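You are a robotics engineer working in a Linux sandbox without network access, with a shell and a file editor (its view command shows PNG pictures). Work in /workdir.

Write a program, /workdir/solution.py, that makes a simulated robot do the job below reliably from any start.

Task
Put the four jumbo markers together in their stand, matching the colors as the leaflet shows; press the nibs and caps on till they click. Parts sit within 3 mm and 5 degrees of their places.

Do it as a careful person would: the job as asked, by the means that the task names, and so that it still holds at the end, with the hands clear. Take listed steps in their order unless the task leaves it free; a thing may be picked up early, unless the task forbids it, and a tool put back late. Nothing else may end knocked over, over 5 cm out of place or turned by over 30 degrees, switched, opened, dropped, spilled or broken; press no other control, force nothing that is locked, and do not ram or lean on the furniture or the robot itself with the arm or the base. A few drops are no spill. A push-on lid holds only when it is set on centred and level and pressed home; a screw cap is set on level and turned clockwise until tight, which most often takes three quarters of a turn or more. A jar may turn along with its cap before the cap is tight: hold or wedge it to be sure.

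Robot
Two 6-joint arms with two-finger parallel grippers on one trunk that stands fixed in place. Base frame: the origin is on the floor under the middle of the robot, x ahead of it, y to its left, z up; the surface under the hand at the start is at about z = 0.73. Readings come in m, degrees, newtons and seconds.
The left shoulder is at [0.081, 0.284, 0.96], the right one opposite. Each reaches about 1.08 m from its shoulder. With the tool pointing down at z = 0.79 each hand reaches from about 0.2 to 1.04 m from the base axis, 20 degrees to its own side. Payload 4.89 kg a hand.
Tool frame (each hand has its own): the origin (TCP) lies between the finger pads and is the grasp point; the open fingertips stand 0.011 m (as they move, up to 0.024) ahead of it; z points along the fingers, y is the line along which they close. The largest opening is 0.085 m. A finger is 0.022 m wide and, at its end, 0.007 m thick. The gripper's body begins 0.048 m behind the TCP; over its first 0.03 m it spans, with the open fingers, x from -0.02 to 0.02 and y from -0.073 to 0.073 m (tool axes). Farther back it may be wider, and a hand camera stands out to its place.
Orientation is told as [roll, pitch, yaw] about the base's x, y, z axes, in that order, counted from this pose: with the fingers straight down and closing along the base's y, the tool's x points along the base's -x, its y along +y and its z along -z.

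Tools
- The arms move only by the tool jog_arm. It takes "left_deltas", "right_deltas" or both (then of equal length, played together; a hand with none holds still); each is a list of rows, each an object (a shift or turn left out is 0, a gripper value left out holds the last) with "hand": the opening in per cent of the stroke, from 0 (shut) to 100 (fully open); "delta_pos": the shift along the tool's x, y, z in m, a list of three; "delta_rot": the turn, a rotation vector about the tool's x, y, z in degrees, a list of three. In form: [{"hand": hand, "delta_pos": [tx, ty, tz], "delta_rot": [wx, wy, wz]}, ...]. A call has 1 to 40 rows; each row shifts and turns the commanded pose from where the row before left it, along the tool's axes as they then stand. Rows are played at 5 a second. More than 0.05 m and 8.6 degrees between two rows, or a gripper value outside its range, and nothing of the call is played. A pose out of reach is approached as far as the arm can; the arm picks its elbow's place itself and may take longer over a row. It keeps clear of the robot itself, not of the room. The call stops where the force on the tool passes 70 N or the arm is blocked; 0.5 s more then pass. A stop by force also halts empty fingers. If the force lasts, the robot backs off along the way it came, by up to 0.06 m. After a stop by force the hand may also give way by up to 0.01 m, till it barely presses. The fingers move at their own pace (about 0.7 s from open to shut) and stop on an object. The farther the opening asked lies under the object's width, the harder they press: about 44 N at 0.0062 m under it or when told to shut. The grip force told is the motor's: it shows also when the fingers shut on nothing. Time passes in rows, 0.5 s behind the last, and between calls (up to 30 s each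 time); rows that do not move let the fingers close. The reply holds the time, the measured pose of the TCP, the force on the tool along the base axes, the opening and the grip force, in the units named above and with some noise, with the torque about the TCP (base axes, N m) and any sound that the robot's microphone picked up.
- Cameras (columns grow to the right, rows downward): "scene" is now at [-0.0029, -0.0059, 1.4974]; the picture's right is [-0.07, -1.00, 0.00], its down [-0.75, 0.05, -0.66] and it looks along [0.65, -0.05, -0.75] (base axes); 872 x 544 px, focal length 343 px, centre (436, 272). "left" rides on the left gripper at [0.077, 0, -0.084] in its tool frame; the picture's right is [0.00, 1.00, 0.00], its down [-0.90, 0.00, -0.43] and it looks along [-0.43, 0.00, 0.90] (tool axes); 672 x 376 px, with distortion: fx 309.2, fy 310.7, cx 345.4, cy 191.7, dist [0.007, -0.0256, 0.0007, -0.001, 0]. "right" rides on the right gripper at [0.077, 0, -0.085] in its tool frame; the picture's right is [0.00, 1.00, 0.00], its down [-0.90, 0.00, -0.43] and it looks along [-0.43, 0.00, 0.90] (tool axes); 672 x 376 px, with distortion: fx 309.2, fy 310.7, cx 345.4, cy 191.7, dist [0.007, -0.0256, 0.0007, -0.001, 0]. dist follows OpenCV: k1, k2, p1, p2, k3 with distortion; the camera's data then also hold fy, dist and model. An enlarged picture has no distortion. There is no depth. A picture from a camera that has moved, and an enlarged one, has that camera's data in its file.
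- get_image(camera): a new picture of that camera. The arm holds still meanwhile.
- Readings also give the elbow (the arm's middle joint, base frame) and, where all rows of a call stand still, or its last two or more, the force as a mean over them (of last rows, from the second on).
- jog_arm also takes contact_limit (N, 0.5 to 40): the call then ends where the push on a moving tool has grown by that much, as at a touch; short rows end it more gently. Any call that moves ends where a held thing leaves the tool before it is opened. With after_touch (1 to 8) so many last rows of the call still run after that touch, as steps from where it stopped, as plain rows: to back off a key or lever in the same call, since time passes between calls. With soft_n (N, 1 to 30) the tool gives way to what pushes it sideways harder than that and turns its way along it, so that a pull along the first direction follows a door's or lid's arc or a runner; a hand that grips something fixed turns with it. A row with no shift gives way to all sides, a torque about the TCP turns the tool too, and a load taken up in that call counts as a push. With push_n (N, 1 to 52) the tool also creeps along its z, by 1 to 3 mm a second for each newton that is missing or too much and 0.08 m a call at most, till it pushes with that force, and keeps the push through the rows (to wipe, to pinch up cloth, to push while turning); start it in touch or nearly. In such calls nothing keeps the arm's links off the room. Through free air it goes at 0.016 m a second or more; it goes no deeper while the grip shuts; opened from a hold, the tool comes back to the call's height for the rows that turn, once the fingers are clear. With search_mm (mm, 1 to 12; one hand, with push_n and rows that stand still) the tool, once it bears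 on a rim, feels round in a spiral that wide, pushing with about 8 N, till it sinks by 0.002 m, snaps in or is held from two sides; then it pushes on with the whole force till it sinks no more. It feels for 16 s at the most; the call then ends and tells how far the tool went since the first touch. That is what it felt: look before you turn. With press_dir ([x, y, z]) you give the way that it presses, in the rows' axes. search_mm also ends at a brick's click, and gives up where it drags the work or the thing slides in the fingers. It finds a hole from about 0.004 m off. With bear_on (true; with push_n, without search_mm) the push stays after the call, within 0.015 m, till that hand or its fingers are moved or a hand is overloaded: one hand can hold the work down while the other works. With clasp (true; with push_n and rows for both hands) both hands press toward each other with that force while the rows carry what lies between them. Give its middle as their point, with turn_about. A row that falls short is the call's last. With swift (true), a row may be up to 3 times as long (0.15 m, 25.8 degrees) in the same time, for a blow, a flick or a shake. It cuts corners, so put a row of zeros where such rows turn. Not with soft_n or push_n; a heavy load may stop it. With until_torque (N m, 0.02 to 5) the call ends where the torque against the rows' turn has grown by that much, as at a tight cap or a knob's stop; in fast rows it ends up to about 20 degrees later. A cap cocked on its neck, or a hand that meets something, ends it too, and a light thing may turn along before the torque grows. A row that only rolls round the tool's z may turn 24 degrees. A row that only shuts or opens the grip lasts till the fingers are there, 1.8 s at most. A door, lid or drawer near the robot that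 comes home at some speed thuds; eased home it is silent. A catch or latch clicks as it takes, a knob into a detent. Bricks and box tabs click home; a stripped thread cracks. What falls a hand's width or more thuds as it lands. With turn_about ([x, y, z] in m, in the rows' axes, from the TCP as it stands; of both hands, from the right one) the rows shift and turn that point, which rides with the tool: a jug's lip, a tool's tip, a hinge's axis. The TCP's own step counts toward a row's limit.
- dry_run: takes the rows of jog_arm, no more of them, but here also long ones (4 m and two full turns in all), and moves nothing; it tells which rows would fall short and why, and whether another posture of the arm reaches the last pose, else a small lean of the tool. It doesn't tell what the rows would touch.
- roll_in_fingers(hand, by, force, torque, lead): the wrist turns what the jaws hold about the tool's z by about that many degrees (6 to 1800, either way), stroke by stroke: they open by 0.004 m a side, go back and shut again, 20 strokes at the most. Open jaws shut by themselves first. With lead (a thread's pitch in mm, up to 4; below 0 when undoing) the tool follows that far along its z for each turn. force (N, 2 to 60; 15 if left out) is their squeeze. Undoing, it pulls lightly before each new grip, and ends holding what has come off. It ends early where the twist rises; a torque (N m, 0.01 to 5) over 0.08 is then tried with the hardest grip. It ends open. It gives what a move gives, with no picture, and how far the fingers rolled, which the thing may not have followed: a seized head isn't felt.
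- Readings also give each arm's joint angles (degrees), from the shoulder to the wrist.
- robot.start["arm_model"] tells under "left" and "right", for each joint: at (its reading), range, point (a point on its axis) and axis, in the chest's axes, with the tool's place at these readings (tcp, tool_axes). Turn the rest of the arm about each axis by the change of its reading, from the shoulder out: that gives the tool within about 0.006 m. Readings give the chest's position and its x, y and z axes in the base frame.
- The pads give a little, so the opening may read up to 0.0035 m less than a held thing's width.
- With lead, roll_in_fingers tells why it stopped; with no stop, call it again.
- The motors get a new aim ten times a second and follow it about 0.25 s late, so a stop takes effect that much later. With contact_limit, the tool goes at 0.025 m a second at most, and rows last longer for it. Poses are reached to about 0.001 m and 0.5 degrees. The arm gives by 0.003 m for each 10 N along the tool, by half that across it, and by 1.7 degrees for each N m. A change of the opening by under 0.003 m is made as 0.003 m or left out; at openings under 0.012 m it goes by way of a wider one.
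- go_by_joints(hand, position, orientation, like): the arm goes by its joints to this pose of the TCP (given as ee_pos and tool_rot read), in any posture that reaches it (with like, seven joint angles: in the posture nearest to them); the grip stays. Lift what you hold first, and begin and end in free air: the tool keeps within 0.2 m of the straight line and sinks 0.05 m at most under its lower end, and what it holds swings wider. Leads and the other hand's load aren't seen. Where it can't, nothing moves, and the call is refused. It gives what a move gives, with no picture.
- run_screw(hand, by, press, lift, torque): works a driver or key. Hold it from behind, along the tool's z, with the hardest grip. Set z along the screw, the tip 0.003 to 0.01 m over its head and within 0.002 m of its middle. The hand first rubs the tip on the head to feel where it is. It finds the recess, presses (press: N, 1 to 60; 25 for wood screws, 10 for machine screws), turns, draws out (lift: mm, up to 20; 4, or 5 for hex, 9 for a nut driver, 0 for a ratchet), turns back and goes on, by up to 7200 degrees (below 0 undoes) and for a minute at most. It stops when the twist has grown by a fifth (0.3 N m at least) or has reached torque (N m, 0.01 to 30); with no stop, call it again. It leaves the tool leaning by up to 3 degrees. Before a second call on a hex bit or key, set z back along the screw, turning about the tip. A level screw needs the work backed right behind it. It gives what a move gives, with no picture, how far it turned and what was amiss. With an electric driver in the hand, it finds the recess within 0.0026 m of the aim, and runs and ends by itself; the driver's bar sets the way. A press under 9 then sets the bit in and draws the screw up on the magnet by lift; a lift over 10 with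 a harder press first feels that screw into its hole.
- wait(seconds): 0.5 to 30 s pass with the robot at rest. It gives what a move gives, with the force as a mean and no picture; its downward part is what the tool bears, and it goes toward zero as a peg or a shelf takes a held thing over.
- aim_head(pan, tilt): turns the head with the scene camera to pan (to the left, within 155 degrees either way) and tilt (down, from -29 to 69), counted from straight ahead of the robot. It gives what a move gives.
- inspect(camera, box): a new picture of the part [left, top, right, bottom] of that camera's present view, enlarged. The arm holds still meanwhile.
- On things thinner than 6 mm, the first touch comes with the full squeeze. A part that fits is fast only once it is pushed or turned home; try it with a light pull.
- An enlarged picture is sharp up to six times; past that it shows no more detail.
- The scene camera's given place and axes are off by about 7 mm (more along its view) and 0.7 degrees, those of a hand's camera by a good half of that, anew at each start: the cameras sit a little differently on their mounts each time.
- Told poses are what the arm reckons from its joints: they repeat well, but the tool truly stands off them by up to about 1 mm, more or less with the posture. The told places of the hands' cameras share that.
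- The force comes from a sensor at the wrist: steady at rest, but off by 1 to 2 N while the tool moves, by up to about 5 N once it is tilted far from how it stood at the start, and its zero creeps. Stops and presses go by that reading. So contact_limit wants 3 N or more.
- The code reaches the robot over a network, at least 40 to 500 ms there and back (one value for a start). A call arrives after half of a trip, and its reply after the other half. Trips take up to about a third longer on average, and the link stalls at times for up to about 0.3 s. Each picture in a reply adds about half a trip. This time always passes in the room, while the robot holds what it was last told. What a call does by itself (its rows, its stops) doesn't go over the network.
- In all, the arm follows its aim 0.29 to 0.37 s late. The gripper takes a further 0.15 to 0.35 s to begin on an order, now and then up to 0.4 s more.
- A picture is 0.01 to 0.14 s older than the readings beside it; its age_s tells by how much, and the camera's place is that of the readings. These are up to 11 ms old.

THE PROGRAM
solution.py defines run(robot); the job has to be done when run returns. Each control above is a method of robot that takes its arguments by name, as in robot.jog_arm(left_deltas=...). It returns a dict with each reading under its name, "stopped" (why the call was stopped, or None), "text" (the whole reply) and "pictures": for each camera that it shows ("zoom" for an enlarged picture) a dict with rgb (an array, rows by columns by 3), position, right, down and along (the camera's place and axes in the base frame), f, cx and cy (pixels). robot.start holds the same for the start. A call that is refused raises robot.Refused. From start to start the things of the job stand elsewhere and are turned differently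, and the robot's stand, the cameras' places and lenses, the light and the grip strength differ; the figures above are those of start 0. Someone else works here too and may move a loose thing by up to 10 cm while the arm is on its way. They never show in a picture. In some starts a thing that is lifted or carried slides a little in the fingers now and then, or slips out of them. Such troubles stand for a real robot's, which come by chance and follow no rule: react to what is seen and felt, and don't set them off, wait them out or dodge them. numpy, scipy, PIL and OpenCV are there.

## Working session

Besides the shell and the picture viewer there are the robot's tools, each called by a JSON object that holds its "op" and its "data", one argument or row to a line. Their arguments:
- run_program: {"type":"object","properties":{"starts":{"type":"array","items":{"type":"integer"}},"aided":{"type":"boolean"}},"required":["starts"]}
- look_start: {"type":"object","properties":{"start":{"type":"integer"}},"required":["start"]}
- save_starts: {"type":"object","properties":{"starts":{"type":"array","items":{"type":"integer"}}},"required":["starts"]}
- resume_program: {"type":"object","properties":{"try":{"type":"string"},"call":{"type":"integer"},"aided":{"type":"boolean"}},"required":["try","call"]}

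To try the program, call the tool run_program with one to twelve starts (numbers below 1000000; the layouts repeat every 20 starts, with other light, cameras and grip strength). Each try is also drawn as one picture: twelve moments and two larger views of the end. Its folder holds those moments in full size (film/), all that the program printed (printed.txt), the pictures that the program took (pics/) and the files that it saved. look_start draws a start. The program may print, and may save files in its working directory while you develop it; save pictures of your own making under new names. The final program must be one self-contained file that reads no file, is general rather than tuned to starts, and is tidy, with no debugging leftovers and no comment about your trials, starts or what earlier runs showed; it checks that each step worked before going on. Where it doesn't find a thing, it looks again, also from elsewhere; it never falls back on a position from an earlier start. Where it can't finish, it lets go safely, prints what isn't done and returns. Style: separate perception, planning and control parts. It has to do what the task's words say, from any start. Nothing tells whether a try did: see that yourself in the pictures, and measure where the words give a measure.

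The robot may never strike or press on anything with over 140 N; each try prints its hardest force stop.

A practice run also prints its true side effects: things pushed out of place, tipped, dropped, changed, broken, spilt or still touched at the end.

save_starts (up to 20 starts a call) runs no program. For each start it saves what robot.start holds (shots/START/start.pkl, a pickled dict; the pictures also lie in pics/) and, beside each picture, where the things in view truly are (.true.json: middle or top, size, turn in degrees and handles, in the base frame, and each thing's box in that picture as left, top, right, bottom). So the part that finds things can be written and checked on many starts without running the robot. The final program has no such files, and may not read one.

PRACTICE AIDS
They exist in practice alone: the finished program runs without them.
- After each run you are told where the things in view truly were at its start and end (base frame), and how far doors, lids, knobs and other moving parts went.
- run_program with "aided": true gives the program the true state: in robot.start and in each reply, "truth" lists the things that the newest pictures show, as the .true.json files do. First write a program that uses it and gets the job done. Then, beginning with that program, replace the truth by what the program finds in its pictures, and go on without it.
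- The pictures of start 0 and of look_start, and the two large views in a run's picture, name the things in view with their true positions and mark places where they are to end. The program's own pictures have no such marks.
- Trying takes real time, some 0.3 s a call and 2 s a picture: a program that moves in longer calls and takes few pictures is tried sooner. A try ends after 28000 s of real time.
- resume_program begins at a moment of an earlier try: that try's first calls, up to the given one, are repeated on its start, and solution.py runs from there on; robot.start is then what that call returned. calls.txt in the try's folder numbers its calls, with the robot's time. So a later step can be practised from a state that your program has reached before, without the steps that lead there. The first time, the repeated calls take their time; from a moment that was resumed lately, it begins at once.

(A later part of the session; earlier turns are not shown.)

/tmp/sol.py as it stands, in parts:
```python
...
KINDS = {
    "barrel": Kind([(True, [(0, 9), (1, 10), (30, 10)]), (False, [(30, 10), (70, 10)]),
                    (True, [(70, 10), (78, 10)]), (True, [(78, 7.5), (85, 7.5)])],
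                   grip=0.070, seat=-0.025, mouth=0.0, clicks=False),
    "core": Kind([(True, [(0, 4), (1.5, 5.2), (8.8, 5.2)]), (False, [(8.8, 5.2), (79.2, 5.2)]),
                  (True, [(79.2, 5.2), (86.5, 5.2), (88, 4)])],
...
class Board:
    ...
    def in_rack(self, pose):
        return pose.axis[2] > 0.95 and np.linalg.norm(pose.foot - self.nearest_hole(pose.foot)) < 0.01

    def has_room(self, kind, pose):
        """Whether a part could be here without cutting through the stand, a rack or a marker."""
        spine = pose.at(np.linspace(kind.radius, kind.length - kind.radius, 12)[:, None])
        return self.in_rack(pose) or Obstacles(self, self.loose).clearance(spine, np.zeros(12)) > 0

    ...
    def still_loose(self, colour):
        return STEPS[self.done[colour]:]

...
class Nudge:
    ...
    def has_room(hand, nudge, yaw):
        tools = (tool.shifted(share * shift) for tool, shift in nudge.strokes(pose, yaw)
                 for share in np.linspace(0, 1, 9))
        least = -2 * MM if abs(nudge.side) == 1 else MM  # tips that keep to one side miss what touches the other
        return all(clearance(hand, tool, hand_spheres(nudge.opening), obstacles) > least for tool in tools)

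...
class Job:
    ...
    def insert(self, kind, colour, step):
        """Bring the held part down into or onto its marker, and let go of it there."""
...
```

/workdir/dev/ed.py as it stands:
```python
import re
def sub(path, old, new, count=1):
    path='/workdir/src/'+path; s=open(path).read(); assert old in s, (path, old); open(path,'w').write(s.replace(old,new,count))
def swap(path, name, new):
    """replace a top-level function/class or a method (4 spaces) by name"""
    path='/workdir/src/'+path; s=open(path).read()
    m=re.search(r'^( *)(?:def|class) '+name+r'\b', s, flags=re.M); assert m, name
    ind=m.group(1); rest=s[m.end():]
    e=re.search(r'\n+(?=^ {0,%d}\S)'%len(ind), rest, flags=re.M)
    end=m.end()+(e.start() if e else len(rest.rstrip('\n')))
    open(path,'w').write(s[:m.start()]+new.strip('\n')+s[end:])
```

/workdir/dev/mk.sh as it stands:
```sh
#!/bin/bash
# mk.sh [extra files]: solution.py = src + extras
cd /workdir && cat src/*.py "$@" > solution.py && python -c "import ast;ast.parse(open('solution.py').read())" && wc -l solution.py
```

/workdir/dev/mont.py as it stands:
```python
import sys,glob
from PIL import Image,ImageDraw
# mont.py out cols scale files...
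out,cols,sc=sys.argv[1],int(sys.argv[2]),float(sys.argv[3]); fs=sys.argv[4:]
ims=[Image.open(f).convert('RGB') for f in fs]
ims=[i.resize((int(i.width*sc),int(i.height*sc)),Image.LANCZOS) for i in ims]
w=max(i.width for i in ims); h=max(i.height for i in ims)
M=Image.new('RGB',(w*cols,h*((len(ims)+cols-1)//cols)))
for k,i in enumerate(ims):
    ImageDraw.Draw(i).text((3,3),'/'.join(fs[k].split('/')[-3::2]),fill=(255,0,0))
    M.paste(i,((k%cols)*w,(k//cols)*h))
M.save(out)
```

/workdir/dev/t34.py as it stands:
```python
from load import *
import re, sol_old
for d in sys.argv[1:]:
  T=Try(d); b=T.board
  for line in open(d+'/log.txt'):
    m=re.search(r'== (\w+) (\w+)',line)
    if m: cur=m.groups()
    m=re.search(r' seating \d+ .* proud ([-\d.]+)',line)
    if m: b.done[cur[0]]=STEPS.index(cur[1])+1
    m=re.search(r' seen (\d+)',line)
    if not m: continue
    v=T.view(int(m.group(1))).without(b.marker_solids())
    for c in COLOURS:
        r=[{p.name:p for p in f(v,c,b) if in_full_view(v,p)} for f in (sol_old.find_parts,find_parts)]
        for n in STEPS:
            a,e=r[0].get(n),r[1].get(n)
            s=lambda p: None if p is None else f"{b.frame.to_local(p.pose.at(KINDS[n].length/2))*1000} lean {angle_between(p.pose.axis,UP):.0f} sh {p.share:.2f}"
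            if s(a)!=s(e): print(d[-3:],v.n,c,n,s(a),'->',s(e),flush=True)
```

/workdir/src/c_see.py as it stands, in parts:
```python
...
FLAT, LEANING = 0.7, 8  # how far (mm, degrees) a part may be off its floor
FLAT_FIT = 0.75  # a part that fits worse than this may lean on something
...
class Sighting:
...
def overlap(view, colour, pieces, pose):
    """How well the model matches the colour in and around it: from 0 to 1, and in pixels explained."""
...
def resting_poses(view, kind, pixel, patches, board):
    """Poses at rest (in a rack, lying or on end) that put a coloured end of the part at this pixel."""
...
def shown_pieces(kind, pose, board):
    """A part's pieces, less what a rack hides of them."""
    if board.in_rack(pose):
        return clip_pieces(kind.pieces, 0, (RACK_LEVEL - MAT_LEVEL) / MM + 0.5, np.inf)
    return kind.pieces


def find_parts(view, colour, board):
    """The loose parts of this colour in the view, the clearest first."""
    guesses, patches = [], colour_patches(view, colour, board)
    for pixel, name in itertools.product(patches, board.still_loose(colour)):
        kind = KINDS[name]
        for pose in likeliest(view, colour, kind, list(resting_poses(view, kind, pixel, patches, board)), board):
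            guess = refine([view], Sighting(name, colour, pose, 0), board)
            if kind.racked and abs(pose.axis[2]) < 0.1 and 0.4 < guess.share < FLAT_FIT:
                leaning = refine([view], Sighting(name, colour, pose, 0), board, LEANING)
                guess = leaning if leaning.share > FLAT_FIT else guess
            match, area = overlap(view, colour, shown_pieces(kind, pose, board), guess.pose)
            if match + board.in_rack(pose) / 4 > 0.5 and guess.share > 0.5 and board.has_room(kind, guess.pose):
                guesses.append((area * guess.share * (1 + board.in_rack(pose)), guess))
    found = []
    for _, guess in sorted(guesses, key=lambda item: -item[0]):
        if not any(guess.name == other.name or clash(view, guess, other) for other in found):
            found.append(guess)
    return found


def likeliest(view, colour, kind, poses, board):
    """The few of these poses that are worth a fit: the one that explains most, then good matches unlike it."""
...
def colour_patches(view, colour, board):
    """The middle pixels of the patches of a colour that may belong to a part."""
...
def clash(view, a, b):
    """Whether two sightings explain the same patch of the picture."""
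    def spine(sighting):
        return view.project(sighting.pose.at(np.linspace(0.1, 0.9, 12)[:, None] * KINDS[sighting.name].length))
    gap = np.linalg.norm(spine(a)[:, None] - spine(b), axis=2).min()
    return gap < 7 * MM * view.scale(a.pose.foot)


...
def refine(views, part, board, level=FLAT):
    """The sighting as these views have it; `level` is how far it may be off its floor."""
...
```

```bash
cd /workdir; timeout 570 python dev/t34.py runs/044_start403
```

```text
403 102 blue barrel None -> [ 25.9 149.1 -15.1] lean 77 sh 0.84
403 102 blue nib [ 25.3 165.3 -20. ] lean 90 sh 0.65 -> [-46.1 430.9 -37. ] lean 90 sh 0.85
403 121 blue barrel None -> [ 25.9 149.5 -19.8] lean 83 sh 0.77
403 121 blue nib [ 24.3 166.  -20.1] lean 90 sh 0.64 -> [-46.1 430.9 -37. ] lean 90 sh 0.90
403 124 blue barrel [ 28.  156.3 -20.2] lean 90 sh 0.56 -> None
403 124 blue nib None -> [ 25.8 167.9 -20. ] lean 90 sh 0.61
403 140 blue nib [ 25.9 159.5 -19.9] lean 90 sh 0.76 -> [-46.6 430.8 -36.9] lean 90 sh 0.85
403 143 blue barrel None -> [ 22.5 153.  -19. ] lean 71 sh 0.95
403 143 blue cap [ 23.7 179.3 -13.1] lean 1 sh 0.73 -> None
403 178 blue barrel None -> [ 24.4 149.  -13.9] lean 77 sh 0.85
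403 178 blue nib [ 23.8 163.9 -20. ] lean 90 sh 0.64 -> [-46.8 430.9 -37. ] lean 90 sh 0.88
403 206 blue barrel [ 21.9 154.7 -20.1] lean 90 sh 0.65 -> None
403 206 blue nib None -> [ 21.9 167.2 -20. ] lean 90 sh 0.69
403 215 blue barrel None -> [ 24.4 150.8  -6. ] lean 70 sh 0.94
403 215 blue cap [ 24.6 170.4 -20. ] lean 90 sh 0.74 -> None
```

```bash
cd /workdir; cat > /tmp/e.py <<'E'
import sys; sys.path.insert(0,'/workdir/dev')
from ed import *
swap('c_see.py','find_parts','''def fits_from(view, guess, board):
    """The fit that starts from a guess and, for a long part that fits poorly lying flat, a leaning one."""
    flat = refine([view], guess, board)
    if not (KINDS[guess.name].racked and abs(guess.pose.axis[2]) < 0.1 and 0.4 < flat.share < FLAT_FIT):
        return [flat]
    leaning = refine([view], guess, board, LEANING)
    return [flat, leaning] if leaning.share > FLAT_FIT else [flat]


def find_parts(view, colour, board):
    """The loose parts of this colour in the view, the clearest first."""
    guesses, patches = [], colour_patches(view, colour, board)
    for pixel, name in itertools.product(patches, board.still_loose(colour)):
        kind = KINDS[name]
        for pose in likeliest(view, colour, kind, list(resting_poses(view, kind, pixel, patches, board)), board):
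            pieces, racked = shown_pieces(kind, pose, board), board.in_rack(pose)
            for guess in fits_from(view, Sighting(name, colour, pose, 0), board):
                match, area = overlap(view, colour, pieces, guess.pose)
                if match + racked / 4 > 0.5 and guess.share > 0.5 and board.has_room(kind, guess.pose):
                    guesses.append((area * guess.share * (1 + racked), guess))
    found = []
    for _, guess in sorted(guesses, key=lambda item: -item[0]):
        if not any(guess.name == other.name or clash(view, guess, other) for other in found):
            found.append(guess)
    return found
''')
E
python /tmp/e.py; timeout 570 python dev/t34.py runs/044_start403 | cut -c1-130; dev/mk.sh; python dev/lint.py
```

```text
403 102 blue barrel None -> [ 25.9 149.1 -15.1] lean 77 sh 0.84
403 102 blue nib [ 25.3 165.3 -20. ] lean 90 sh 0.65 -> [-46.1 430.9 -37. ] lean 90 sh 0.85
403 121 blue barrel None -> [ 25.9 149.5 -19.8] lean 83 sh 0.77
403 121 blue nib [ 24.3 166.  -20.1] lean 90 sh 0.64 -> [-46.1 430.9 -37. ] lean 90 sh 0.90
403 140 blue nib [ 25.9 159.5 -19.9] lean 90 sh 0.76 -> [-46.6 430.8 -36.9] lean 90 sh 0.85
403 143 blue barrel None -> [ 22.5 153.  -19. ] lean 71 sh 0.95
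403 143 blue cap [ 23.7 179.3 -13.1] lean 1 sh 0.73 -> None
403 178 blue barrel None -> [ 24.4 149.  -13.9] lean 77 sh 0.85
403 178 blue nib [ 23.8 163.9 -20. ] lean 90 sh 0.64 -> [-46.8 430.9 -37. ] lean 90 sh 0.88
403 215 blue barrel None -> [ 24.4 150.8  -6. ] lean 70 sh 0.94
403 215 blue cap [ 24.6 170.4 -20. ] lean 90 sh 0.74 -> None
1871 solution.py
0 long
```

```bash
cd /workdir; for s in 416 401 407; do awk '/== yellow nib 1/{f=1} f' runs/043_start$s/log.txt | grep -i "snap\|click\|top press\|seating\|==" | tr -s ' ' | cut -c1-150; done; awk '/== yellow cap/{f=1} f' runs/043_start401/log.txt | tr -s ' ' | cut -c1-130 | tail -22
```

```text
 725.0 #428 == yellow nib 1
 733.5 #435 seating 432 [-0.5 27.7 0.7] lean [-0.2 -0.7] proud None true (-97.0, 90)
 789.8 #473 l [-19.7 27.4 74.9] [ 0.3 46.8 -0.4] F [-0.4 0. 26.4] w 19.6 [] ['heard: snap']
 805.7 #486 seating 483 [-0.7 27.7 0.5] lean [-0.2 -0.2] proud 0.56 true (-0.0, 0)
 805.7 #486 == yellow cap 0
 856.0 #519 r [-17.9 27. 105. ] [-0.9 44.9 0.8] F [-2.1 0.9 18.3] w 19.3 [] ['heard: snap']
 870.3 #531 seating 528 [-0.5 27.5 0.7] lean [-0.3 -0.2] proud 0.61 true (0.0, 0)
 783.4 #458 == yellow nib 1
 792.2 #465 seating 462 [-0. 27.8 -0.3] lean [-0.1 0. ] proud None true (-97.0, 90)
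 849.9 #502 l [-18.4 27.5 71.7] [ 0.4 48.8 -0.8] F [-0.3 -0.1 21.8] w 19.6 [] ['heard: snap']
 866.2 #515 seating 512 [-0.3 28.2 -0.1] lean [-0.3 0.4] proud 0.45 true (-0.0, 0)
 866.2 #515 == yellow cap 0
 915.1 #545 r [-18.6 28.5 104.4] [-0.6 45.9 0. ] F [-0.8 -1.6 13.8] w 20.0 [] ['heard: snap']
 928.6 #556 seating 553 [-0.8 28.1 0.4] lean [-0.2 0.6] proud 0.73 true (0.0, 0)
 742.8 #426 == yellow nib 1
 751.9 #433 seating 430 [ 0.6 27.7 -0.7] lean [-0.4 -0.5] proud None true (-97.0, 90)
 807.2 #468 l [-18.6 27.6 73. ] [ 1. 46.8 -1.1] F [ 1.4 0.8 19.8] w 20.0 [] ['heard: snap']
 821.5 #479 seating 476 [ 0.1 27.4 -0.1] lean [-0.4 -0.5] proud 0.51 true (-0.0, 0)
 821.5 #479 == yellow cap 0
 876.7 #513 r [-18.7 27.2 100. ] [-0.8 55.4 0.8] F [ 0.5 0.5 14.3] w 19.6 [] ['heard: snap']
 892.2 #525 seating 522 [-0.1 27.9 0. ] lean [ 0.2 -0.3] proud 0.64 true (0.0, 0)
 866.2 #515 == yellow cap 0
 878.2 #523 seen 520 yca 0.99
 878.2 #523 seen 523 yca 1.00
 878.2 #523 orient yellow cap [ 49.9 -430.4 -36.4] az 138 lean 90.3 0.94 err [-0.4 -1. 0.4] tilt 90 [(520, 'head', 0.03), (523, 'f
 884.1 #526 pick right w 20 play 14 h 18 yaw 0 tilt -45 roll 0.0
 884.1 #527 refine 527 [ 49.4 -431.1 -36.4] az 138 lean 90.1 moved [-0.5 -0.7 0. ] 1.00 err [-0.9 -1.7 0.4] tilt 90
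 893.7 #532 picked w 20.0 g 38
 899.7 #535 held 535 foot change [0.7 0.4 0.3] axis [ 0.1 -0.1 0. ] 0.90 err [-0.2 0.4 0.3] tilt 0
 901.6 #537 target 537 [-0.1 28.7 83.5] change [ 0.7 -0.2 0.6] lean [0.1 0.3] 0.96
 907.1 #541 feed 0.0258 8 [-0. -0.8 -0.8]
 910.9 #542 r [-18.5 29.1 106.9] [-0.5 45.1 0. ] F [-0.3 -0.7 -0.5] w 20.0 ['contac'] []
 912.3 #543 r [-18.6 28.9 105.9] [-0.5 45.4 0.1] F [-0.7 -1.2 6.2] w 20.0 [] []
 912.3 #543 feed 0.0028 27 [-0. -0.8 -0.8]
 913.7 #544 r [-18.5 29.2 105.5] [-0.7 45.8 0.2] F [-0.8 -1.5 11.2] w 20.0 [] []
 915.1 #545 r [-18.6 28.5 104.4] [-0.6 45.9 0. ] F [-0.8 -1.6 13.8] w 20.0 [] ['heard: snap']
 915.1 #545 ease [-0. -0.8 -0.8]
 916.5 #546 r [-18.4 28.4 104.7] [-0.5 45.6 0. ] F [ 0.4 -1.3 5. ] w 20.0 [] []
 917.9 #547 r [-18.2 28.4 104.9] [-0.4 45.3 0. ] F [ 0.9 -1.2 0. ] w 20.0 [] []
 928.6 #556 seating 553 [-0.8 28.1 0.4] lean [-0.2 0.6] proud 0.73 true (0.0, 0)
 932.8 #558 end cpu 64
```

```bash
cd /workdir; rm -rf src_044; cp -r src src_044; dev/mk.sh dev/z_debug.py
```

```text
1978 solution.py
```

{"op": "run_program", "data": {
  "starts": [421,423,424,427,430,431,432,439]
}}

```text
start 421: the program ran to its end; ended at 1149 s after 806 calls; force stops 0; side effects: none; picture: runs/045_start421/film.png
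truly, at the start (base frame, m): pink jumbo barrel middle [0.585, 0.128, 0.789], turned -90.0 degrees; pink ink core middle [0.585, -0.474, 0.791], turned -90.0 degrees; yellow jumbo barrel middle [0.585, 0.016, 0.789], turned -90.0 degrees; yellow ink core middle [0.585, -0.306, 0.791], turned -90.0 degrees; green jumbo barrel middle [0.585, 0.184, 0.789], turned -90.0 degrees; green ink core middle [0.585, -0.418, 0.791], turned -90.0 degrees; blue jumbo barrel middle [0.585, 0.072, 0.789], turned -90.0 degrees; blue ink core middle [0.585, -0.362, 0.791], turned -90.0 degrees; pink jumbo nib middle [0.494, 0.12, 0.757], turned -29.0 degrees; pink jumbo cap middle [0.385, -0.187, 0.757], turned -83.0 degrees; yellow jumbo nib middle [0.377, -0.022, 0.757], turned -77.0 degrees; yellow jumbo cap middle [0.55, -0.564, 0.74], turned 138.0 degrees; green jumbo nib middle [0.539, 0.224, 0.757], turned 123.0 degrees; green jumbo cap middle [0.619, -0.55, 0.74], turned 145.0 degrees; blue jumbo nib middle [0.628, 0.207, 0.757], turned 109.0 degrees; blue jumbo cap middle [0.457, -0.555, 0.74], turned 118.0 degrees
truly, at the end (base frame, m): pink jumbo barrel middle [0.515, -0.061, 0.794], turned -90.0 degrees; yellow jumbo barrel middle [0.515, -0.117, 0.794], turned -90.0 degrees; yellow ink core middle [0.514, -0.117, 0.804], turned -91.0 degrees; green jumbo barrel middle [0.515, -0.172, 0.794], turned -90.0 degrees; blue jumbo barrel middle [0.514, -0.229, 0.794], turned -107.0 degrees; blue ink core middle [0.514, -0.229, 0.804], turned -90.0 degrees; pink jumbo nib middle [0.515, -0.061, 0.854], turned 172.0 degrees; pink jumbo cap middle [0.515, -0.061, 0.871], turned 164.0 degrees; yellow jumbo nib middle [0.515, -0.117, 0.854], turned 171.0 degrees; yellow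 jumbo cap middle [0.515, -0.117, 0.871], turned -180.0 degrees; green jumbo nib middle [0.515, -0.172, 0.854], turned -172.0 degrees; green jumbo cap middle [0.515, -0.172, 0.871], turned -162.0 degrees; blue jumbo nib middle [0.514, -0.229, 0.854], turned -171.0 degrees; blue jumbo cap middle [0.514, -0.229, 0.871], turned -179.0 degrees
green cap: it isn't where it was seen before
All four markers are put together.

start 423: the program ran to its end; ended at 1132 s after 775 calls; force stops 0; side effects: none; picture: runs/045_start423/film.png
truly, at the start (base frame, m): pink jumbo barrel middle [0.535, 0.278, 0.789], turned -90.0 degrees; pink ink core middle [0.535, -0.324, 0.791], turned -90.0 degrees; yellow jumbo barrel middle [0.535, 0.166, 0.789], turned -90.0 degrees; yellow ink core middle [0.535, -0.156, 0.791], turned -90.0 degrees; green jumbo barrel middle [0.535, 0.334, 0.789], turned -90.0 degrees; green ink core middle [0.535, -0.268, 0.791], turned -90.0 degrees; blue jumbo barrel middle [0.535, 0.222, 0.789], turned -90.0 degrees; blue ink core middle [0.535, -0.212, 0.791], turned -90.0 degrees; pink jumbo nib middle [0.367, 0.24, 0.757], turned 99.0 degrees; pink jumbo cap middle [0.389, 0.113, 0.757], turned 139.0 degrees; yellow jumbo nib middle [0.463, -0.156, 0.757], turned 86.0 degrees; yellow jumbo cap middle [0.583, -0.231, 0.757], turned -113.0 degrees; green jumbo nib middle [0.576, 0.318, 0.757], turned -88.0 degrees; green jumbo cap middle [0.498, -0.353, 0.757], turned -44.0 degrees; blue jumbo nib middle [0.419, 0.436, 0.74], turned 34.0 degrees; blue jumbo cap middle [0.489, -0.396, 0.74], turned 123.0 degrees
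truly, at the end (base frame, m): pink jumbo barrel middle [0.464, 0.089, 0.794], turned -83.0 degrees; yellow jumbo barrel middle [0.464, 0.033, 0.794], turned -90.0 degrees; green jumbo barrel middle [0.465, -0.022, 0.794], turned -89.0 degrees; blue jumbo barrel middle [0.465, -0.078, 0.794], turned -89.0 degrees; pink jumbo nib middle [0.464, 0.089, 0.854], turned -171.0 degrees; pink jumbo cap middle [0.464, 0.089, 0.871], turned -169.0 degrees; yellow jumbo nib middle [0.464, 0.033, 0.854], turned -171.0 degrees; yellow jumbo cap middle [0.464, 0.033, 0.871], turned 171.0 degrees; green jumbo nib middle [0.465, -0.022, 0.854], turned 172.0 degrees; green jumbo cap middle [0.465, -0.022, 0.871], turned 179.0 degrees; blue jumbo nib middle [0.465, -0.078, 0.854], turned 180.0 degrees; blue jumbo cap middle [0.465, -0.078, 0.871], turned -180.0 degrees
All four markers are put together.

start 424: the program ran to its end; ended at 1090 s after 763 calls; force stops 0; side effects: none; picture: runs/045_start424/film.png
truly, at the start (base frame, m): pink jumbo barrel middle [0.685, 0.228, 0.789], turned -90.0 degrees; pink ink core middle [0.685, -0.374, 0.791], turned -90.0 degrees; yellow jumbo barrel middle [0.685, 0.116, 0.789], turned -90.0 degrees; yellow ink core middle [0.685, -0.206, 0.791], turned -90.0 degrees; green jumbo barrel middle [0.685, 0.284, 0.789], turned -90.0 degrees; green ink core middle [0.685, -0.318, 0.791], turned -90.0 degrees; blue jumbo barrel middle [0.685, 0.172, 0.789], turned -90.0 degrees; blue ink core middle [0.685, -0.262, 0.791], turned -90.0 degrees; pink jumbo nib middle [0.605, 0.227, 0.757], turned -84.0 degrees; pink jumbo cap middle [0.502, -0.106, 0.757], turned -3.0 degrees; yellow jumbo nib middle [0.48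, -0.013, 0.757], turned 114.0 degrees; yellow jumbo cap middle [0.527, -0.465, 0.74], turned 88.0 degrees; green jumbo nib middle [0.489, 0.146, 0.757], turned -175.0 degrees; green jumbo cap middle [0.555, -0.455, 0.74], turned 5.0 degrees; blue jumbo nib middle [0.56, 0.148, 0.757], turned 154.0 degrees; blue jumbo cap middle [0.625, -0.377, 0.757], turned 108.0 degrees
truly, at the end (base frame, m): pink jumbo barrel middle [0.614, 0.04, 0.794], turned -88.0 degrees; yellow jumbo barrel middle [0.615, -0.016, 0.794], turned -88.0 degrees; green jumbo barrel middle [0.614, -0.073, 0.794], turned -90.0 degrees; blue jumbo barrel middle [0.614, -0.128, 0.794], turned -89.0 degrees; pink jumbo nib middle [0.614, 0.04, 0.854], turned 105.0 degrees; pink jumbo cap middle [0.614, 0.04, 0.871], turned 166.0 degrees; yellow jumbo nib middle [0.615, -0.016, 0.854], turned -170.0 degrees; yellow jumbo cap middle [0.615, -0.016, 0.871], turned -75.0 degrees; green jumbo nib middle [0.614, -0.073, 0.854], turned 171.0 degrees; green jumbo cap middle [0.614, -0.073, 0.871], turned -159.0 degrees; blue jumbo nib middle [0.614, -0.128, 0.854], turned -171.0 degrees; blue jumbo cap middle [0.614, -0.128, 0.871], turned -163.0 degrees
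pink nib: it isn't where it was seen before
All four markers are put together.

start 427: the program ran to its end; ended at 1111 s after 702 calls; force stops 0; side effects: none; picture: runs/045_start427/film.png
truly, at the start (base frame, m): pink jumbo barrel middle [0.685, 0.328, 0.789], turned -90.0 degrees; pink ink core middle [0.685, -0.274, 0.791], turned -90.0 degrees; yellow jumbo barrel middle [0.685, 0.216, 0.789], turned -90.0 degrees; yellow ink core middle [0.685, -0.106, 0.791], turned -90.0 degrees; green jumbo barrel middle [0.685, 0.384, 0.789], turned -90.0 degrees; green ink core middle [0.685, -0.218, 0.791], turned -90.0 degrees; blue jumbo barrel middle [0.685, 0.272, 0.789], turned -90.0 degrees; blue ink core middle [0.685, -0.162, 0.791], turned -90.0 degrees; pink jumbo nib middle [0.644, 0.377, 0.757], turned 88.0 degrees; pink jumbo cap middle [0.514, 0.179, 0.757], turned 159.0 degrees; yellow jumbo nib middle [0.469, 0.352, 0.757], turned 7.0 degrees; yellow jumbo cap middle [0.494, -0.269, 0.757], turned -56.0 degrees; green jumbo nib middle [0.538, 0.463, 0.74], turned 119.0 degrees; green jumbo cap middle [0.622, -0.235, 0.757], turned 72.0 degrees; blue jumbo nib middle [0.533, 0.286, 0.757], turned 40.0 degrees; blue jumbo cap middle [0.701, -0.371, 0.74], turned 113.0 degrees
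truly, at the end (base frame, m): pink jumbo barrel middle [0.614, 0.138, 0.794], turned -90.0 degrees; yellow jumbo barrel middle [0.614, 0.083, 0.794], turned -90.0 degrees; green jumbo barrel middle [0.614, 0.026, 0.794], turned -91.0 degrees; blue jumbo barrel middle [0.614, -0.03, 0.794], turned -91.0 degrees; pink jumbo nib middle [0.614, 0.138, 0.854], turned -171.0 degrees; pink jumbo cap middle [0.614, 0.138, 0.871], turned -170.0 degrees; yellow jumbo nib middle [0.614, 0.083, 0.854], turned 170.0 degrees; yellow jumbo cap middle [0.614, 0.083, 0.871], turned 168.0 degrees; green jumbo nib middle [0.614, 0.026, 0.854], turned 180.0 degrees; green jumbo cap middle [0.614, 0.026, 0.871], turned -167.0 degrees; blue jumbo nib middle [0.614, -0.03, 0.854], turned -173.0 degrees; blue jumbo cap middle [0.614, -0.03, 0.871], turned -179.0 degrees
All four markers are put together.

start 430: the program ran to its end; ended at 1141 s after 715 calls; force stops 0; side effects: none; picture: runs/045_start430/film.png
truly, at the start (base frame, m): pink jumbo barrel middle [0.585, 0.228, 0.789], turned -90.0 degrees; pink ink core middle [0.585, -0.374, 0.791], turned -90.0 degrees; yellow jumbo barrel middle [0.585, 0.116, 0.789], turned -90.0 degrees; yellow ink core middle [0.585, -0.206, 0.791], turned -90.0 degrees; green jumbo barrel middle [0.585, 0.284, 0.789], turned -90.0 degrees; green ink core middle [0.585, -0.318, 0.791], turned -90.0 degrees; blue jumbo barrel middle [0.585, 0.172, 0.789], turned -90.0 degrees; blue ink core middle [0.585, -0.262, 0.791], turned -90.0 degrees; pink jumbo nib middle [0.389, 0.215, 0.757], turned -78.0 degrees; pink jumbo cap middle [0.412, -0.002, 0.757], turned -24.0 degrees; yellow jumbo nib middle [0.366,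 0.049, 0.757], turned 79.0 degrees; yellow jumbo cap middle [0.411, -0.314, 0.757], turned 112.0 degrees; green jumbo nib middle [0.534, 0.231, 0.757], turned -30.0 degrees; green jumbo cap middle [0.583, -0.453, 0.74], turned 1.0 degrees; blue jumbo nib middle [0.53, 0.373, 0.74], turned 100.0 degrees; blue jumbo cap middle [0.474, -0.463, 0.74], turned 94.0 degrees
truly, at the end (base frame, m): pink jumbo barrel middle [0.514, 0.039, 0.794], turned -89.0 degrees; yellow jumbo barrel middle [0.514, -0.016, 0.794], turned -87.0 degrees; yellow ink core middle [0.514, -0.017, 0.804], turned -59.0 degrees; green jumbo barrel middle [0.514, -0.072, 0.794], turned -87.0 degrees; blue jumbo barrel middle [0.514, -0.128, 0.794], turned -89.0 degrees; pink jumbo nib middle [0.514, 0.039, 0.854], turned 170.0 degrees; pink jumbo cap middle [0.514, 0.039, 0.871], turned 164.0 degrees; yellow jumbo nib middle [0.514, -0.016, 0.854], turned -169.0 degrees; yellow jumbo cap middle [0.514, -0.016, 0.871], turned -168.0 degrees; green jumbo nib middle [0.514, -0.072, 0.854], turned 173.0 degrees; green jumbo cap middle [0.514, -0.072, 0.871], turned -180.0 degrees; blue jumbo nib middle [0.514, -0.128, 0.854], turned -180.0 degrees; blue jumbo cap middle [0.514, -0.128, 0.871], turned 180.0 degrees
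All four markers are put together.

start 431: the program ran to its end; ended at 1247 s after 732 calls; force stops 0; side effects: none; picture: runs/045_start431/film.png
truly, at the start (base frame, m): pink jumbo barrel middle [0.585, 0.228, 0.789], turned -90.0 degrees; pink ink core middle [0.585, -0.374, 0.791], turned -90.0 degrees; yellow jumbo barrel middle [0.585, 0.116, 0.789], turned -90.0 degrees; yellow ink core middle [0.585, -0.206, 0.791], turned -90.0 degrees; green jumbo barrel middle [0.585, 0.284, 0.789], turned -90.0 degrees; green ink core middle [0.585, -0.318, 0.791], turned -90.0 degrees; blue jumbo barrel middle [0.585, 0.172, 0.789], turned -90.0 degrees; blue ink core middle [0.585, -0.262, 0.791], turned -90.0 degrees; pink jumbo nib middle [0.64, 0.171, 0.757], turned 151.0 degrees; pink jumbo cap middle [0.459, -0.16, 0.757], turned -99.0 degrees; yellow jumbo nib middle [0.355, 0.067, 0.757], turned 132.0 degrees; yellow jumbo cap middle [0.509, -0.481, 0.74], turned 60.0 degrees; green jumbo nib middle [0.521, 0.318, 0.757], turned 163.0 degrees; green jumbo cap middle [0.391, -0.363, 0.757], turned -167.0 degrees; blue jumbo nib middle [0.636, 0.369, 0.74], turned -134.0 degrees; blue jumbo cap middle [0.445, -0.456, 0.74], turned -154.0 degrees
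truly, at the end (base frame, m): pink jumbo barrel middle [0.514, 0.039, 0.794], turned -90.0 degrees; yellow jumbo barrel middle [0.514, -0.018, 0.794], turned -90.0 degrees; green jumbo barrel middle [0.514, -0.073, 0.794], turned -89.0 degrees; blue jumbo barrel middle [0.514, -0.13, 0.794], turned -91.0 degrees; pink jumbo nib middle [0.514, 0.039, 0.854], turned -171.0 degrees; pink jumbo cap middle [0.514, 0.039, 0.871], turned 165.0 degrees; yellow jumbo nib middle [0.514, -0.018, 0.854], turned -172.0 degrees; yellow jumbo cap middle [0.514, -0.018, 0.871], turned -69.0 degrees; green jumbo nib middle [0.514, -0.073, 0.854], turned -171.0 degrees; green jumbo cap middle [0.514, -0.073, 0.871], turned 179.0 degrees; blue jumbo nib middle [0.514, -0.13, 0.854], turned -67.0 degrees; blue jumbo cap middle [0.514, -0.13, 0.871], turned 135.0 degrees
All four markers are put together.

start 432: the program ran to its end; ended at 1440 s after 1050 calls; force stops 0; side effects: none; picture: runs/045_start432/film.png
truly, at the start (base frame, m): pink jumbo barrel middle [0.535, 0.228, 0.789], turned -90.0 degrees; pink ink core middle [0.535, -0.374, 0.791], turned -90.0 degrees; yellow jumbo barrel middle [0.535, 0.116, 0.789], turned -90.0 degrees; yellow ink core middle [0.535, -0.206, 0.791], turned -90.0 degrees; green jumbo barrel middle [0.535, 0.284, 0.789], turned -90.0 degrees; green ink core middle [0.535, -0.318, 0.791], turned -90.0 degrees; blue jumbo barrel middle [0.535, 0.172, 0.789], turned -90.0 degrees; blue ink core middle [0.535, -0.262, 0.791], turned -90.0 degrees; pink jumbo nib middle [0.375, 0.321, 0.757], turned -24.0 degrees; pink jumbo cap middle [0.351, -0.021, 0.757], turned 109.0 degrees; yellow jumbo nib middle [0.358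, -0.202, 0.757], turned -142.0 degrees; yellow jumbo cap middle [0.446, -0.344, 0.757], turned 27.0 degrees; green jumbo nib middle [0.49, 0.317, 0.757], turned -44.0 degrees; green jumbo cap middle [0.582, -0.344, 0.757], turned 59.0 degrees; blue jumbo nib middle [0.634, 0.257, 0.74], turned -11.0 degrees; blue jumbo cap middle [0.537, -0.441, 0.74], turned 132.0 degrees
truly, at the end (base frame, m): pink jumbo barrel middle [0.464, 0.04, 0.794], turned -102.0 degrees; yellow jumbo barrel middle [0.465, -0.016, 0.794], turned -88.0 degrees; green jumbo barrel middle [0.466, -0.072, 0.794], turned -89.0 degrees; blue jumbo barrel middle [0.466, -0.128, 0.794], turned -90.0 degrees; pink jumbo nib middle [0.464, 0.04, 0.854], turned 118.0 degrees; pink jumbo cap middle [0.464, 0.04, 0.871], turned -170.0 degrees; yellow jumbo nib middle [0.465, -0.016, 0.854], turned 171.0 degrees; yellow jumbo cap middle [0.465, -0.016, 0.871], turned -167.0 degrees; green jumbo nib middle [0.466, -0.072, 0.854], turned 170.0 degrees; green jumbo cap middle [0.466, -0.072, 0.871], turned -167.0 degrees; blue jumbo nib middle [0.466, -0.128, 0.854], turned 108.0 degrees; blue jumbo cap middle [0.466, -0.128, 0.871], turned 169.0 degrees
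pink nib: it isn't where it was seen before
blue nib: the fingers met something on the way down
pink nib: the fingers didn't close on it as they should
pink nib: it isn't where it was seen before
pink nib: the fingers didn't close on it as they should
All four markers are put together.

start 439: the program ran to its end; ended at 1060 s after 727 calls; force stops 0; side effects: none; picture: runs/045_start439/film.png
truly, at the start (base frame, m): pink jumbo barrel middle [0.535, 0.228, 0.789], turned -90.0 degrees; pink ink core middle [0.535, -0.374, 0.791], turned -90.0 degrees; yellow jumbo barrel middle [0.535, 0.116, 0.789], turned -90.0 degrees; yellow ink core middle [0.535, -0.206, 0.791], turned -90.0 degrees; green jumbo barrel middle [0.535, 0.284, 0.789], turned -90.0 degrees; green ink core middle [0.535, -0.318, 0.791], turned -90.0 degrees; blue jumbo barrel middle [0.535, 0.172, 0.789], turned -90.0 degrees; blue ink core middle [0.535, -0.262, 0.791], turned -90.0 degrees; pink jumbo nib middle [0.483, 0.295, 0.757], turned 166.0 degrees; pink jumbo cap middle [0.347, -0.1, 0.757], turned 59.0 degrees; yellow jumbo nib middle [0.352, -0.022, 0.757], turned 65.0 degrees; yellow jumbo cap middle [0.339, -0.262, 0.757], turned -110.0 degrees; green jumbo nib middle [0.377, 0.36, 0.74], turned 87.0 degrees; green jumbo cap middle [0.462, -0.306, 0.757], turned -85.0 degrees; blue jumbo nib middle [0.339, 0.319, 0.757], turned 84.0 degrees; blue jumbo cap middle [0.417, -0.351, 0.757], turned -3.0 degrees
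truly, at the end (base frame, m): pink jumbo barrel middle [0.464, 0.039, 0.794], turned -91.0 degrees; yellow jumbo barrel middle [0.465, -0.016, 0.794], turned -90.0 degrees; green jumbo barrel middle [0.464, -0.073, 0.794], turned -90.0 degrees; blue jumbo barrel middle [0.464, -0.129, 0.794], turned -91.0 degrees; pink jumbo nib middle [0.464, 0.039, 0.854], turned -170.0 degrees; pink jumbo cap middle [0.464, 0.039, 0.871], turned 118.0 degrees; yellow jumbo nib middle [0.465, -0.016, 0.854], turned -171.0 degrees; yellow jumbo cap middle [0.465, -0.016, 0.871], turned 166.0 degrees; green jumbo nib middle [0.464, -0.073, 0.854], turned 180.0 degrees; green jumbo cap middle [0.464, -0.073, 0.871], turned 175.0 degrees; blue jumbo nib middle [0.464, -0.129, 0.854], turned -172.0 degrees; blue jumbo cap middle [0.464, -0.129, 0.871], turned 170.0 degrees
pink cap: it isn't where it was seen before
All four markers are put together.
```

```bash
cd /workdir; grep -v "^ *[0-9.]* #[0-9]* *[lr] \[.*\[\] *\[\]$\|  ease\|  feed\|seen \|target\|held\|seating" runs/045_start432/log.txt | awk '/== pink nib 0/{f=1} /== .* cap 0/{f=0} f' | tr -s ' ' | cut -c1-170 | grep -v "heard: snap"; for s in 421 424 439; do echo "-- $s"; grep -B5 -A0 "SETBACK" runs/045_start$s/log.txt | tr -s ' ' | cut -c1-150; done
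```

```text
 540.4 #404 == pink nib 0
 548.5 #410 dry left hand would fall short: row 12, 13 (row 12: the arm would meet the robot's body; short by 0.012 m and 12.0 degrees; no clear posture reaches the last 
 548.5 #411 dry left hand would fall short: row 12, 13 (row 12: the arm would meet the robot's body; short by 0.024 m and 13.0 degrees; no clear posture reaches the last 
 548.5 #412 dry left hand would fall short: row 13, 14 (row 13: the arm would meet the robot's body; short by 0.042 m and 13.0 degrees; no clear posture reaches the last 
 554.4 #415 orient pink nib [-112.4 377. -19.6] az -24 lean 89.9 0.96 
 559.9 #418 pick left w 20 play 14 h 12 yaw 0 tilt -45 roll 0.0
 559.9 #419 refine 419 [-112.4 377. -19.6] az -24 lean 89.9 moved [0. 0. 0.] 0.00 
 562.7 #420 == green nib 0
 574.2 #427 orient green nib [ 8.5 379.4 -19.3] az -44 lean 90.2 0.91 
 580.0 #430 pick left w 20 play 14 h 12 yaw 0 tilt -45 roll 0.0
 580.0 #431 refine 431 [ 8.7 379.2 -19.4] az -44 lean 90.4 moved [ 0.2 -0.1 -0.1] 0.99 
 590.6 #437 picked w 19.6 g 36
 605.1 #447 l [-16.8 -27.4 77.3] [ 0.3 45.5 -0.5] F [ 0.4 -0.4 -0.7] w 19.6 ['contac'] []
 606.6 #448 l [-16.7 -27.5 75.9] [ 0.3 45.5 -0.5] F [ 0. -0.2 0.1] w 19.6 ['contac'] stopped in row 4 (left hand): touch by as much []
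 624.6 #463 == blue nib 0
 636.1 #469 orient blue nib [172.4 325.8 -36.7] az -101 lean 90.1 0.92 
 643.6 #472 pick left w 15 play 9 h 36 yaw 0 tilt -25 roll 7
 643.6 #473 refine 473 [172.5 325.6 -36.8] az -101 lean 90.3 moved [ 0.1 -0.2 -0.2] 1.00 
 647.9 #475 l [164. 290.3 -12.3] [-100.5 -24.9 6.9] F [ 1. 0.1 -0.7] w 24.0 ['contac'] stopped in row 11 (left hand): touch by as muc []
 647.9 #475 SETBACK the fingers met something on the way down
 650.6 #476 == pink nib 1
 669.3 #490 dry left hand would fall short: row 3, 4 (row 3: the arm would meet the robot's body; short by 0.013 m and 3.0 degrees; no clear posture reaches the last pose
 669.3 #491 dry left hand would fall short: row 5, 6 (row 5: the arm would meet the robot's body; short by 0.009 m and 0.0 degrees; no clear posture reaches the last pose
 669.3 #492 dry left hand would fall short: row 4, 5, 6 (row 4: the arm would meet the robot's body; short by 0.015 m and 3.0 degrees; no clear posture reaches the last p
 673.0 #495 orient pink nib [-192.4 306.3 -19.3] az -2 lean 90.1 0.97 
 676.6 #498 pick left w 20 play 14 h 12 yaw 0 tilt -45 roll 0.0
 676.6 #499 refine 499 [-192.7 306.1 -19.2] az -2 lean 90.1 moved [-0.3 -0.1 0.1] 1.00 
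 691.3 #505 SETBACK the fingers didn't close on it as they should
 694.0 #506 == blue nib 1
 716.4 #522 orient blue nib [172.6 325.9 -36.6] az -101 lean 90.2 0.95 
 716.4 #522 roll_out [172.6 325.9 -36.6] az -101 lean 90.2
 721.6 #526 refine 526 [172.5 325.7 -36.9] az -101 lean 90.1 moved [-0. -0.1 -0.2] 0.98 
 730.4 #530 l [167.9 313.8 -3.1] [-10.9 -0.1 0.2] F [-0.5 -0.8 3.3] w 0.0 ['contac'] []
 739.0 #534 l [166.7 314.6 -2.8] [-10.3 -0.2 0.1] F [ 0.2 -0.7 0.6] w 0.0 ['contac'] stopped in row 20 (left hand): touch by as muc []
 742.6 #536 l [155.4 316.4 -2.7] [-10.4 -0. 0.1] F [ 0.4 -1.7 3.5] w 0.0 ['contac'] []
 746.8 #538 rolled True
 759.6 #545 orient blue nib [166.3 327.6 -36.5] az -101 lean 90.3 0.91 
 768.2 #548 pick left w 20 play 6 h 0 yaw 180 tilt -25 roll 0
 768.2 #549 refine 549 [166.3 327.3 -36.8] az -101 lean 90.1 moved [-0. -0.3 -0.3] 0.95 
 778.9 #555 picked w 20.1 g 37
 796.4 #561 l [-149.7 220.1 -1. ] [179.9 -25.3 0.3] F [ 0.4 -0.5 0.4] w 20.1 ['contac'] stopped in row 20 (left hand): touch by as muc []
 803.3 #566 laid down
 813.1 #573 orient blue nib [-148.6 221.3 -19.8] az -0 lean 90.1 0.99 
 818.5 #576 pick left w 20 play 14 h 12 yaw 0 tilt -45 roll 0.0
 818.5 #577 refine 577 [-148.5 221.1 -19.6] az -0 lean 90.2 moved [ 0. -0.2 0.1] 1.00 
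 829.1 #583 picked w 19.6 g 36
 844.7 #595 l [-14.7 -85.2 82.4] [ 0.4 46.2 -0.3] F [ 0.3 -0.1 0.7] w 19.6 ['contac'] stopped in row 11 (left hand): touch by as muc []
 851.9 #601 rim [-15.3 3.4 0. ] foot [ 2. -85.1 60.4]
 861.6 #608 l [-16.6 -84.1 78.4] [-0.1 46.2 -0.3] F [ 0.4 -0.2 -0.7] w 19.6 ['contac'] []
 882.1 #625 == pink nib 2
 914.7 #657 dry left hand would fall short: row 3, 4 (row 3: the arm would meet the robot's body; short by 0.015 m and 3.0 degrees; no clear posture reaches the last pose
 914.7 #658 dry left hand would fall short: row 5, 6 (row 5: the arm would meet the robot's body; short by 0.01 m and 0.0 degrees; no clear posture reaches the last pose 
 914.7 #659 dry left hand would fall short: row 4, 5, 6 (row 4: the arm would meet the robot's body; short by 0.017 m and 4.0 degrees; no clear posture reaches the last p
 918.7 #662 orient pink nib [-192.2 306.3 -19.4] az -2 lean 90.0 0.97 
 918.7 #662 roll_out [-192.2 306.3 -19.4] az -2 lean 90.0
 924.0 #666 refine 666 [-192.4 306. -19.3] az -2 lean 90.1 moved [-0.2 -0.3 0.1] 0.97 
 932.6 #670 l [-180.3 305.2 14.2] [87.6 -0.1 -0.1] F [ 0.6 -1.1 1.3] w 0.0 ['contac'] stopped in row 19 (left hand): touch by as muc []
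 935.1 #672 l [-176.6 304.7 14.1] [87.6 -0.1 -0.1] F [-0.5 -1.2 4.3] w 0.0 ['contac'] stopped in row 3 (left hand): touch by as much []
 939.3 #674 rolled True
 948.7 #681 orient pink nib [-186.3 306.3 -15.8] az -2 lean 88.1 0.62 
 954.8 #684 pick left w 20 play 14 h 12 yaw 0 tilt -43 roll 0.0
 954.8 #685 refine 685 [-184.7 307.4 -16.5] az -2 lean 88.2 moved [ 1.6 1.3 -0.7] 0.41 
 957.8 #686 == pink nib 3
 992.8 #719 dry left hand would fall short: row 3, 4 (row 3: the arm would meet the robot's body; short by 0.013 m and 3.0 degrees; no clear posture reaches the last pose
 992.8 #720 dry left hand would fall short: row 5, 6 (row 5: the arm would meet the robot's body; short by 0.009 m and 0.0 degrees; no clear posture reaches the last pose
 992.8 #721 dry left hand would fall short: row 4, 5, 6 (row 4: the arm would meet the robot's body; short by 0.013 m and 3.0 degrees; no clear posture reaches the last p
 996.6 #724 orient pink nib [-192. 307.6 -19.3] az -2 lean 90.4 0.97 
1000.0 #727 pick left w 20 play 14 h 12 yaw 0 tilt -45 roll 0.0
1000.0 #728 refine 728 [-192.2 307.4 -19.2] az -2 lean 90.4 moved [-0.2 -0.1 0.1] 1.00 
1014.5 #734 SETBACK the fingers didn't close on it as they should
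1017.2 #735 == pink nib 4
1052.3 #768 dry left hand would fall short: row 3, 4 (row 3: the arm would meet the robot's body; short by 0.013 m and 3.0 degrees; no clear posture reaches the last pose
1052.3 #769 dry left hand would fall short: row 5, 6 (row 5: the arm would meet the robot's body; short by 0.009 m and 0.0 degrees; no clear posture reaches the last pose
1052.3 #770 dry left hand would fall short: row 4, 5, 6 (row 4: the arm would meet the robot's body; short by 0.015 m and 3.0 degrees; no clear posture reaches the last p
1055.9 #773 orient pink nib [-192. 307.5 -19.3] az -2 lean 90.4 0.97 
1055.9 #773 roll_out [-192. 307.5 -19.3] az -2 lean 90.4
1061.5 #777 refine 777 [-192.2 307.1 -19.4] az -2 lean 90.4 moved [-0.2 -0.4 -0. ] 0.98 
1070.0 #781 l [-179.8 309.4 14.2] [88.5 0.2 -0.1] F [ 0.6 -1. 1.7] w 0.0 ['contac'] stopped in row 18 (left hand): touch by as muc []
1073.6 #783 l [-178.9 320.4 14.1] [88.5 0.1 -0.1] F [-0.6 -1.9 5. ] w 0.0 ['contac'] []
1077.8 #785 rolled True
1081.9 #790 dry left hand would fall short: row 3, 4 (row 3: the arm would meet the robot's body; short by 0.016 m and 4.0 degrees; no clear posture reaches the last pose
1081.9 #791 dry left hand would fall short: row 5, 6 (row 5: the arm would meet the robot's body; short by 0.012 m and 0.0 degrees; no clear posture reaches the last pose
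1081.9 #792 dry left hand would fall short: row 4, 5, 6 (row 4: the arm would meet the robot's body; short by 0.016 m and 4.0 degrees; no clear posture reaches the last p
1085.6 #795 orient pink nib [-192.1 313.7 -19.5] az -1 lean 90.5 0.97 
1085.6 #796 dry left hand would fall short: row 1 (row 1: the arm would meet the robot's body; short by 0.012 m and 18.0 degrees; another posture of the arm reaches the l
1085.6 #797 dry left hand would fall short: row 1 (row 1: the arm would meet the robot's body; short by 0.011 m and 17.0 degrees; another posture of the arm reaches the l
1092.8 #800 pick left w 20 play 14 h 12 yaw 0 tilt -45 roll 0.0
1092.8 #801 refine 801 [-192.3 313.5 -19.3] az -1 lean 90.7 moved [-0.2 -0.2 0.1] 1.00 
1100.6 #805 picked w 20.1 g 36
1116.7 #817 l [-18.5 84.9 76.2] [ 0.3 45.3 -0.7] F [ 0.2 -0.3 0.3] w 20.1 ['contac'] []
-- 421
 934.5 #651 seen 648 gca 0.97
 934.5 #651 seen 651 gca 0.95
 934.5 #651 orient green cap [ 118.3 -415.2 -36.8] az 145 lean 90.4 0.90 [(648, 'head', 0.08), (651, 'foot', 1.0)]
 939.8 #654 pick right w 20 play 14 h 18 yaw 0 tilt -35 roll 0.0
 939.8 #655 refine 655 [ 118.3 -415.2 -36.8] az 145 lean 90.4 moved [0. 0. 0.] 0.00 
 939.8 #655 SETBACK it isn't where it was seen before
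-- 424
 449.0 #325 seen 322 pni 0.97
 449.0 #325 seen 325 pni 0.97
 449.0 #325 orient pink nib [-10.1 295. -19.7] az -84 lean 90.1 0.95 
 454.7 #328 pick left w 20 play 14 h 12 yaw 0 tilt -45 roll 0.0
 454.7 #329 refine 329 [-10.1 295. -19.7] az -84 lean 90.1 moved [0. 0. 0.] 0.00 
 454.7 #329 SETBACK it isn't where it was seen before
-- 439
 725.8 #508 seen 505 pca 1.00
 725.8 #508 seen 508 pca 1.00
 725.8 #508 orient pink cap [-125.4 -71.3 -19.5] az 61 lean 90.4 0.95 [(505, 'head', 0.0), (508, 'foot', 1.0)]
 731.9 #511 pick right w 20 play 14 h 18 yaw 0 tilt -45 roll 0.0
 731.9 #512 refine 512 [-125.4 -71.3 -19.5] az 61 lean 90.4 moved [0. 0. 0.] 0.00 
 731.9 #512 SETBACK it isn't where it was seen before
```

```bash
cd /workdir; awk '$1>=676 && $1<=695 || $1>=1000 && $1<=1018' runs/045_start432/log.txt | tr -s ' ' | cut -c1-260; sed -n 497,508p runs/045_start432/calls.txt; cd runs/045_start432; python ../../dev/mont.py /tmp/m.png 3 0.8 o_0495_orient.jpg o_0499_ready.jpg o_0473_ready.jpg o_0681_orient.jpg o_0685_ready.jpg o_0801_ready.jpg
```

```text
 676.6 #498 pick left w 20 play 14 h 12 yaw 0 tilt -45 roll 0.0
 676.6 #499 refine 499 [-192.7 306.1 -19.2] az -2 lean 90.1 moved [-0.3 -0.1 0.1] 1.00 
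 691.3 #505 SETBACK the fingers didn't close on it as they should
 694.0 #506 == blue nib 1
1000.0 #727 pick left w 20 play 14 h 12 yaw 0 tilt -45 roll 0.0
1000.0 #728 refine 728 [-192.2 307.4 -19.2] az -2 lean 90.4 moved [-0.2 -0.1 0.1] 1.00 
1014.5 #734 SETBACK the fingers didn't close on it as they should
1017.2 #735 == pink nib 4
497 675.7 s jog_arm
498 676.6 s jog_arm
499 676.9 s inspect
500 677.8 s jog_arm
501 678.7 s jog_arm
502 679.6 s jog_arm
503 688.3 s jog_arm
504 690.0 s jog_arm
505 691.3 s jog_arm
506 694.0 s jog_arm
507 694.1 s dry_run
508 697.4 s jog_arm
```

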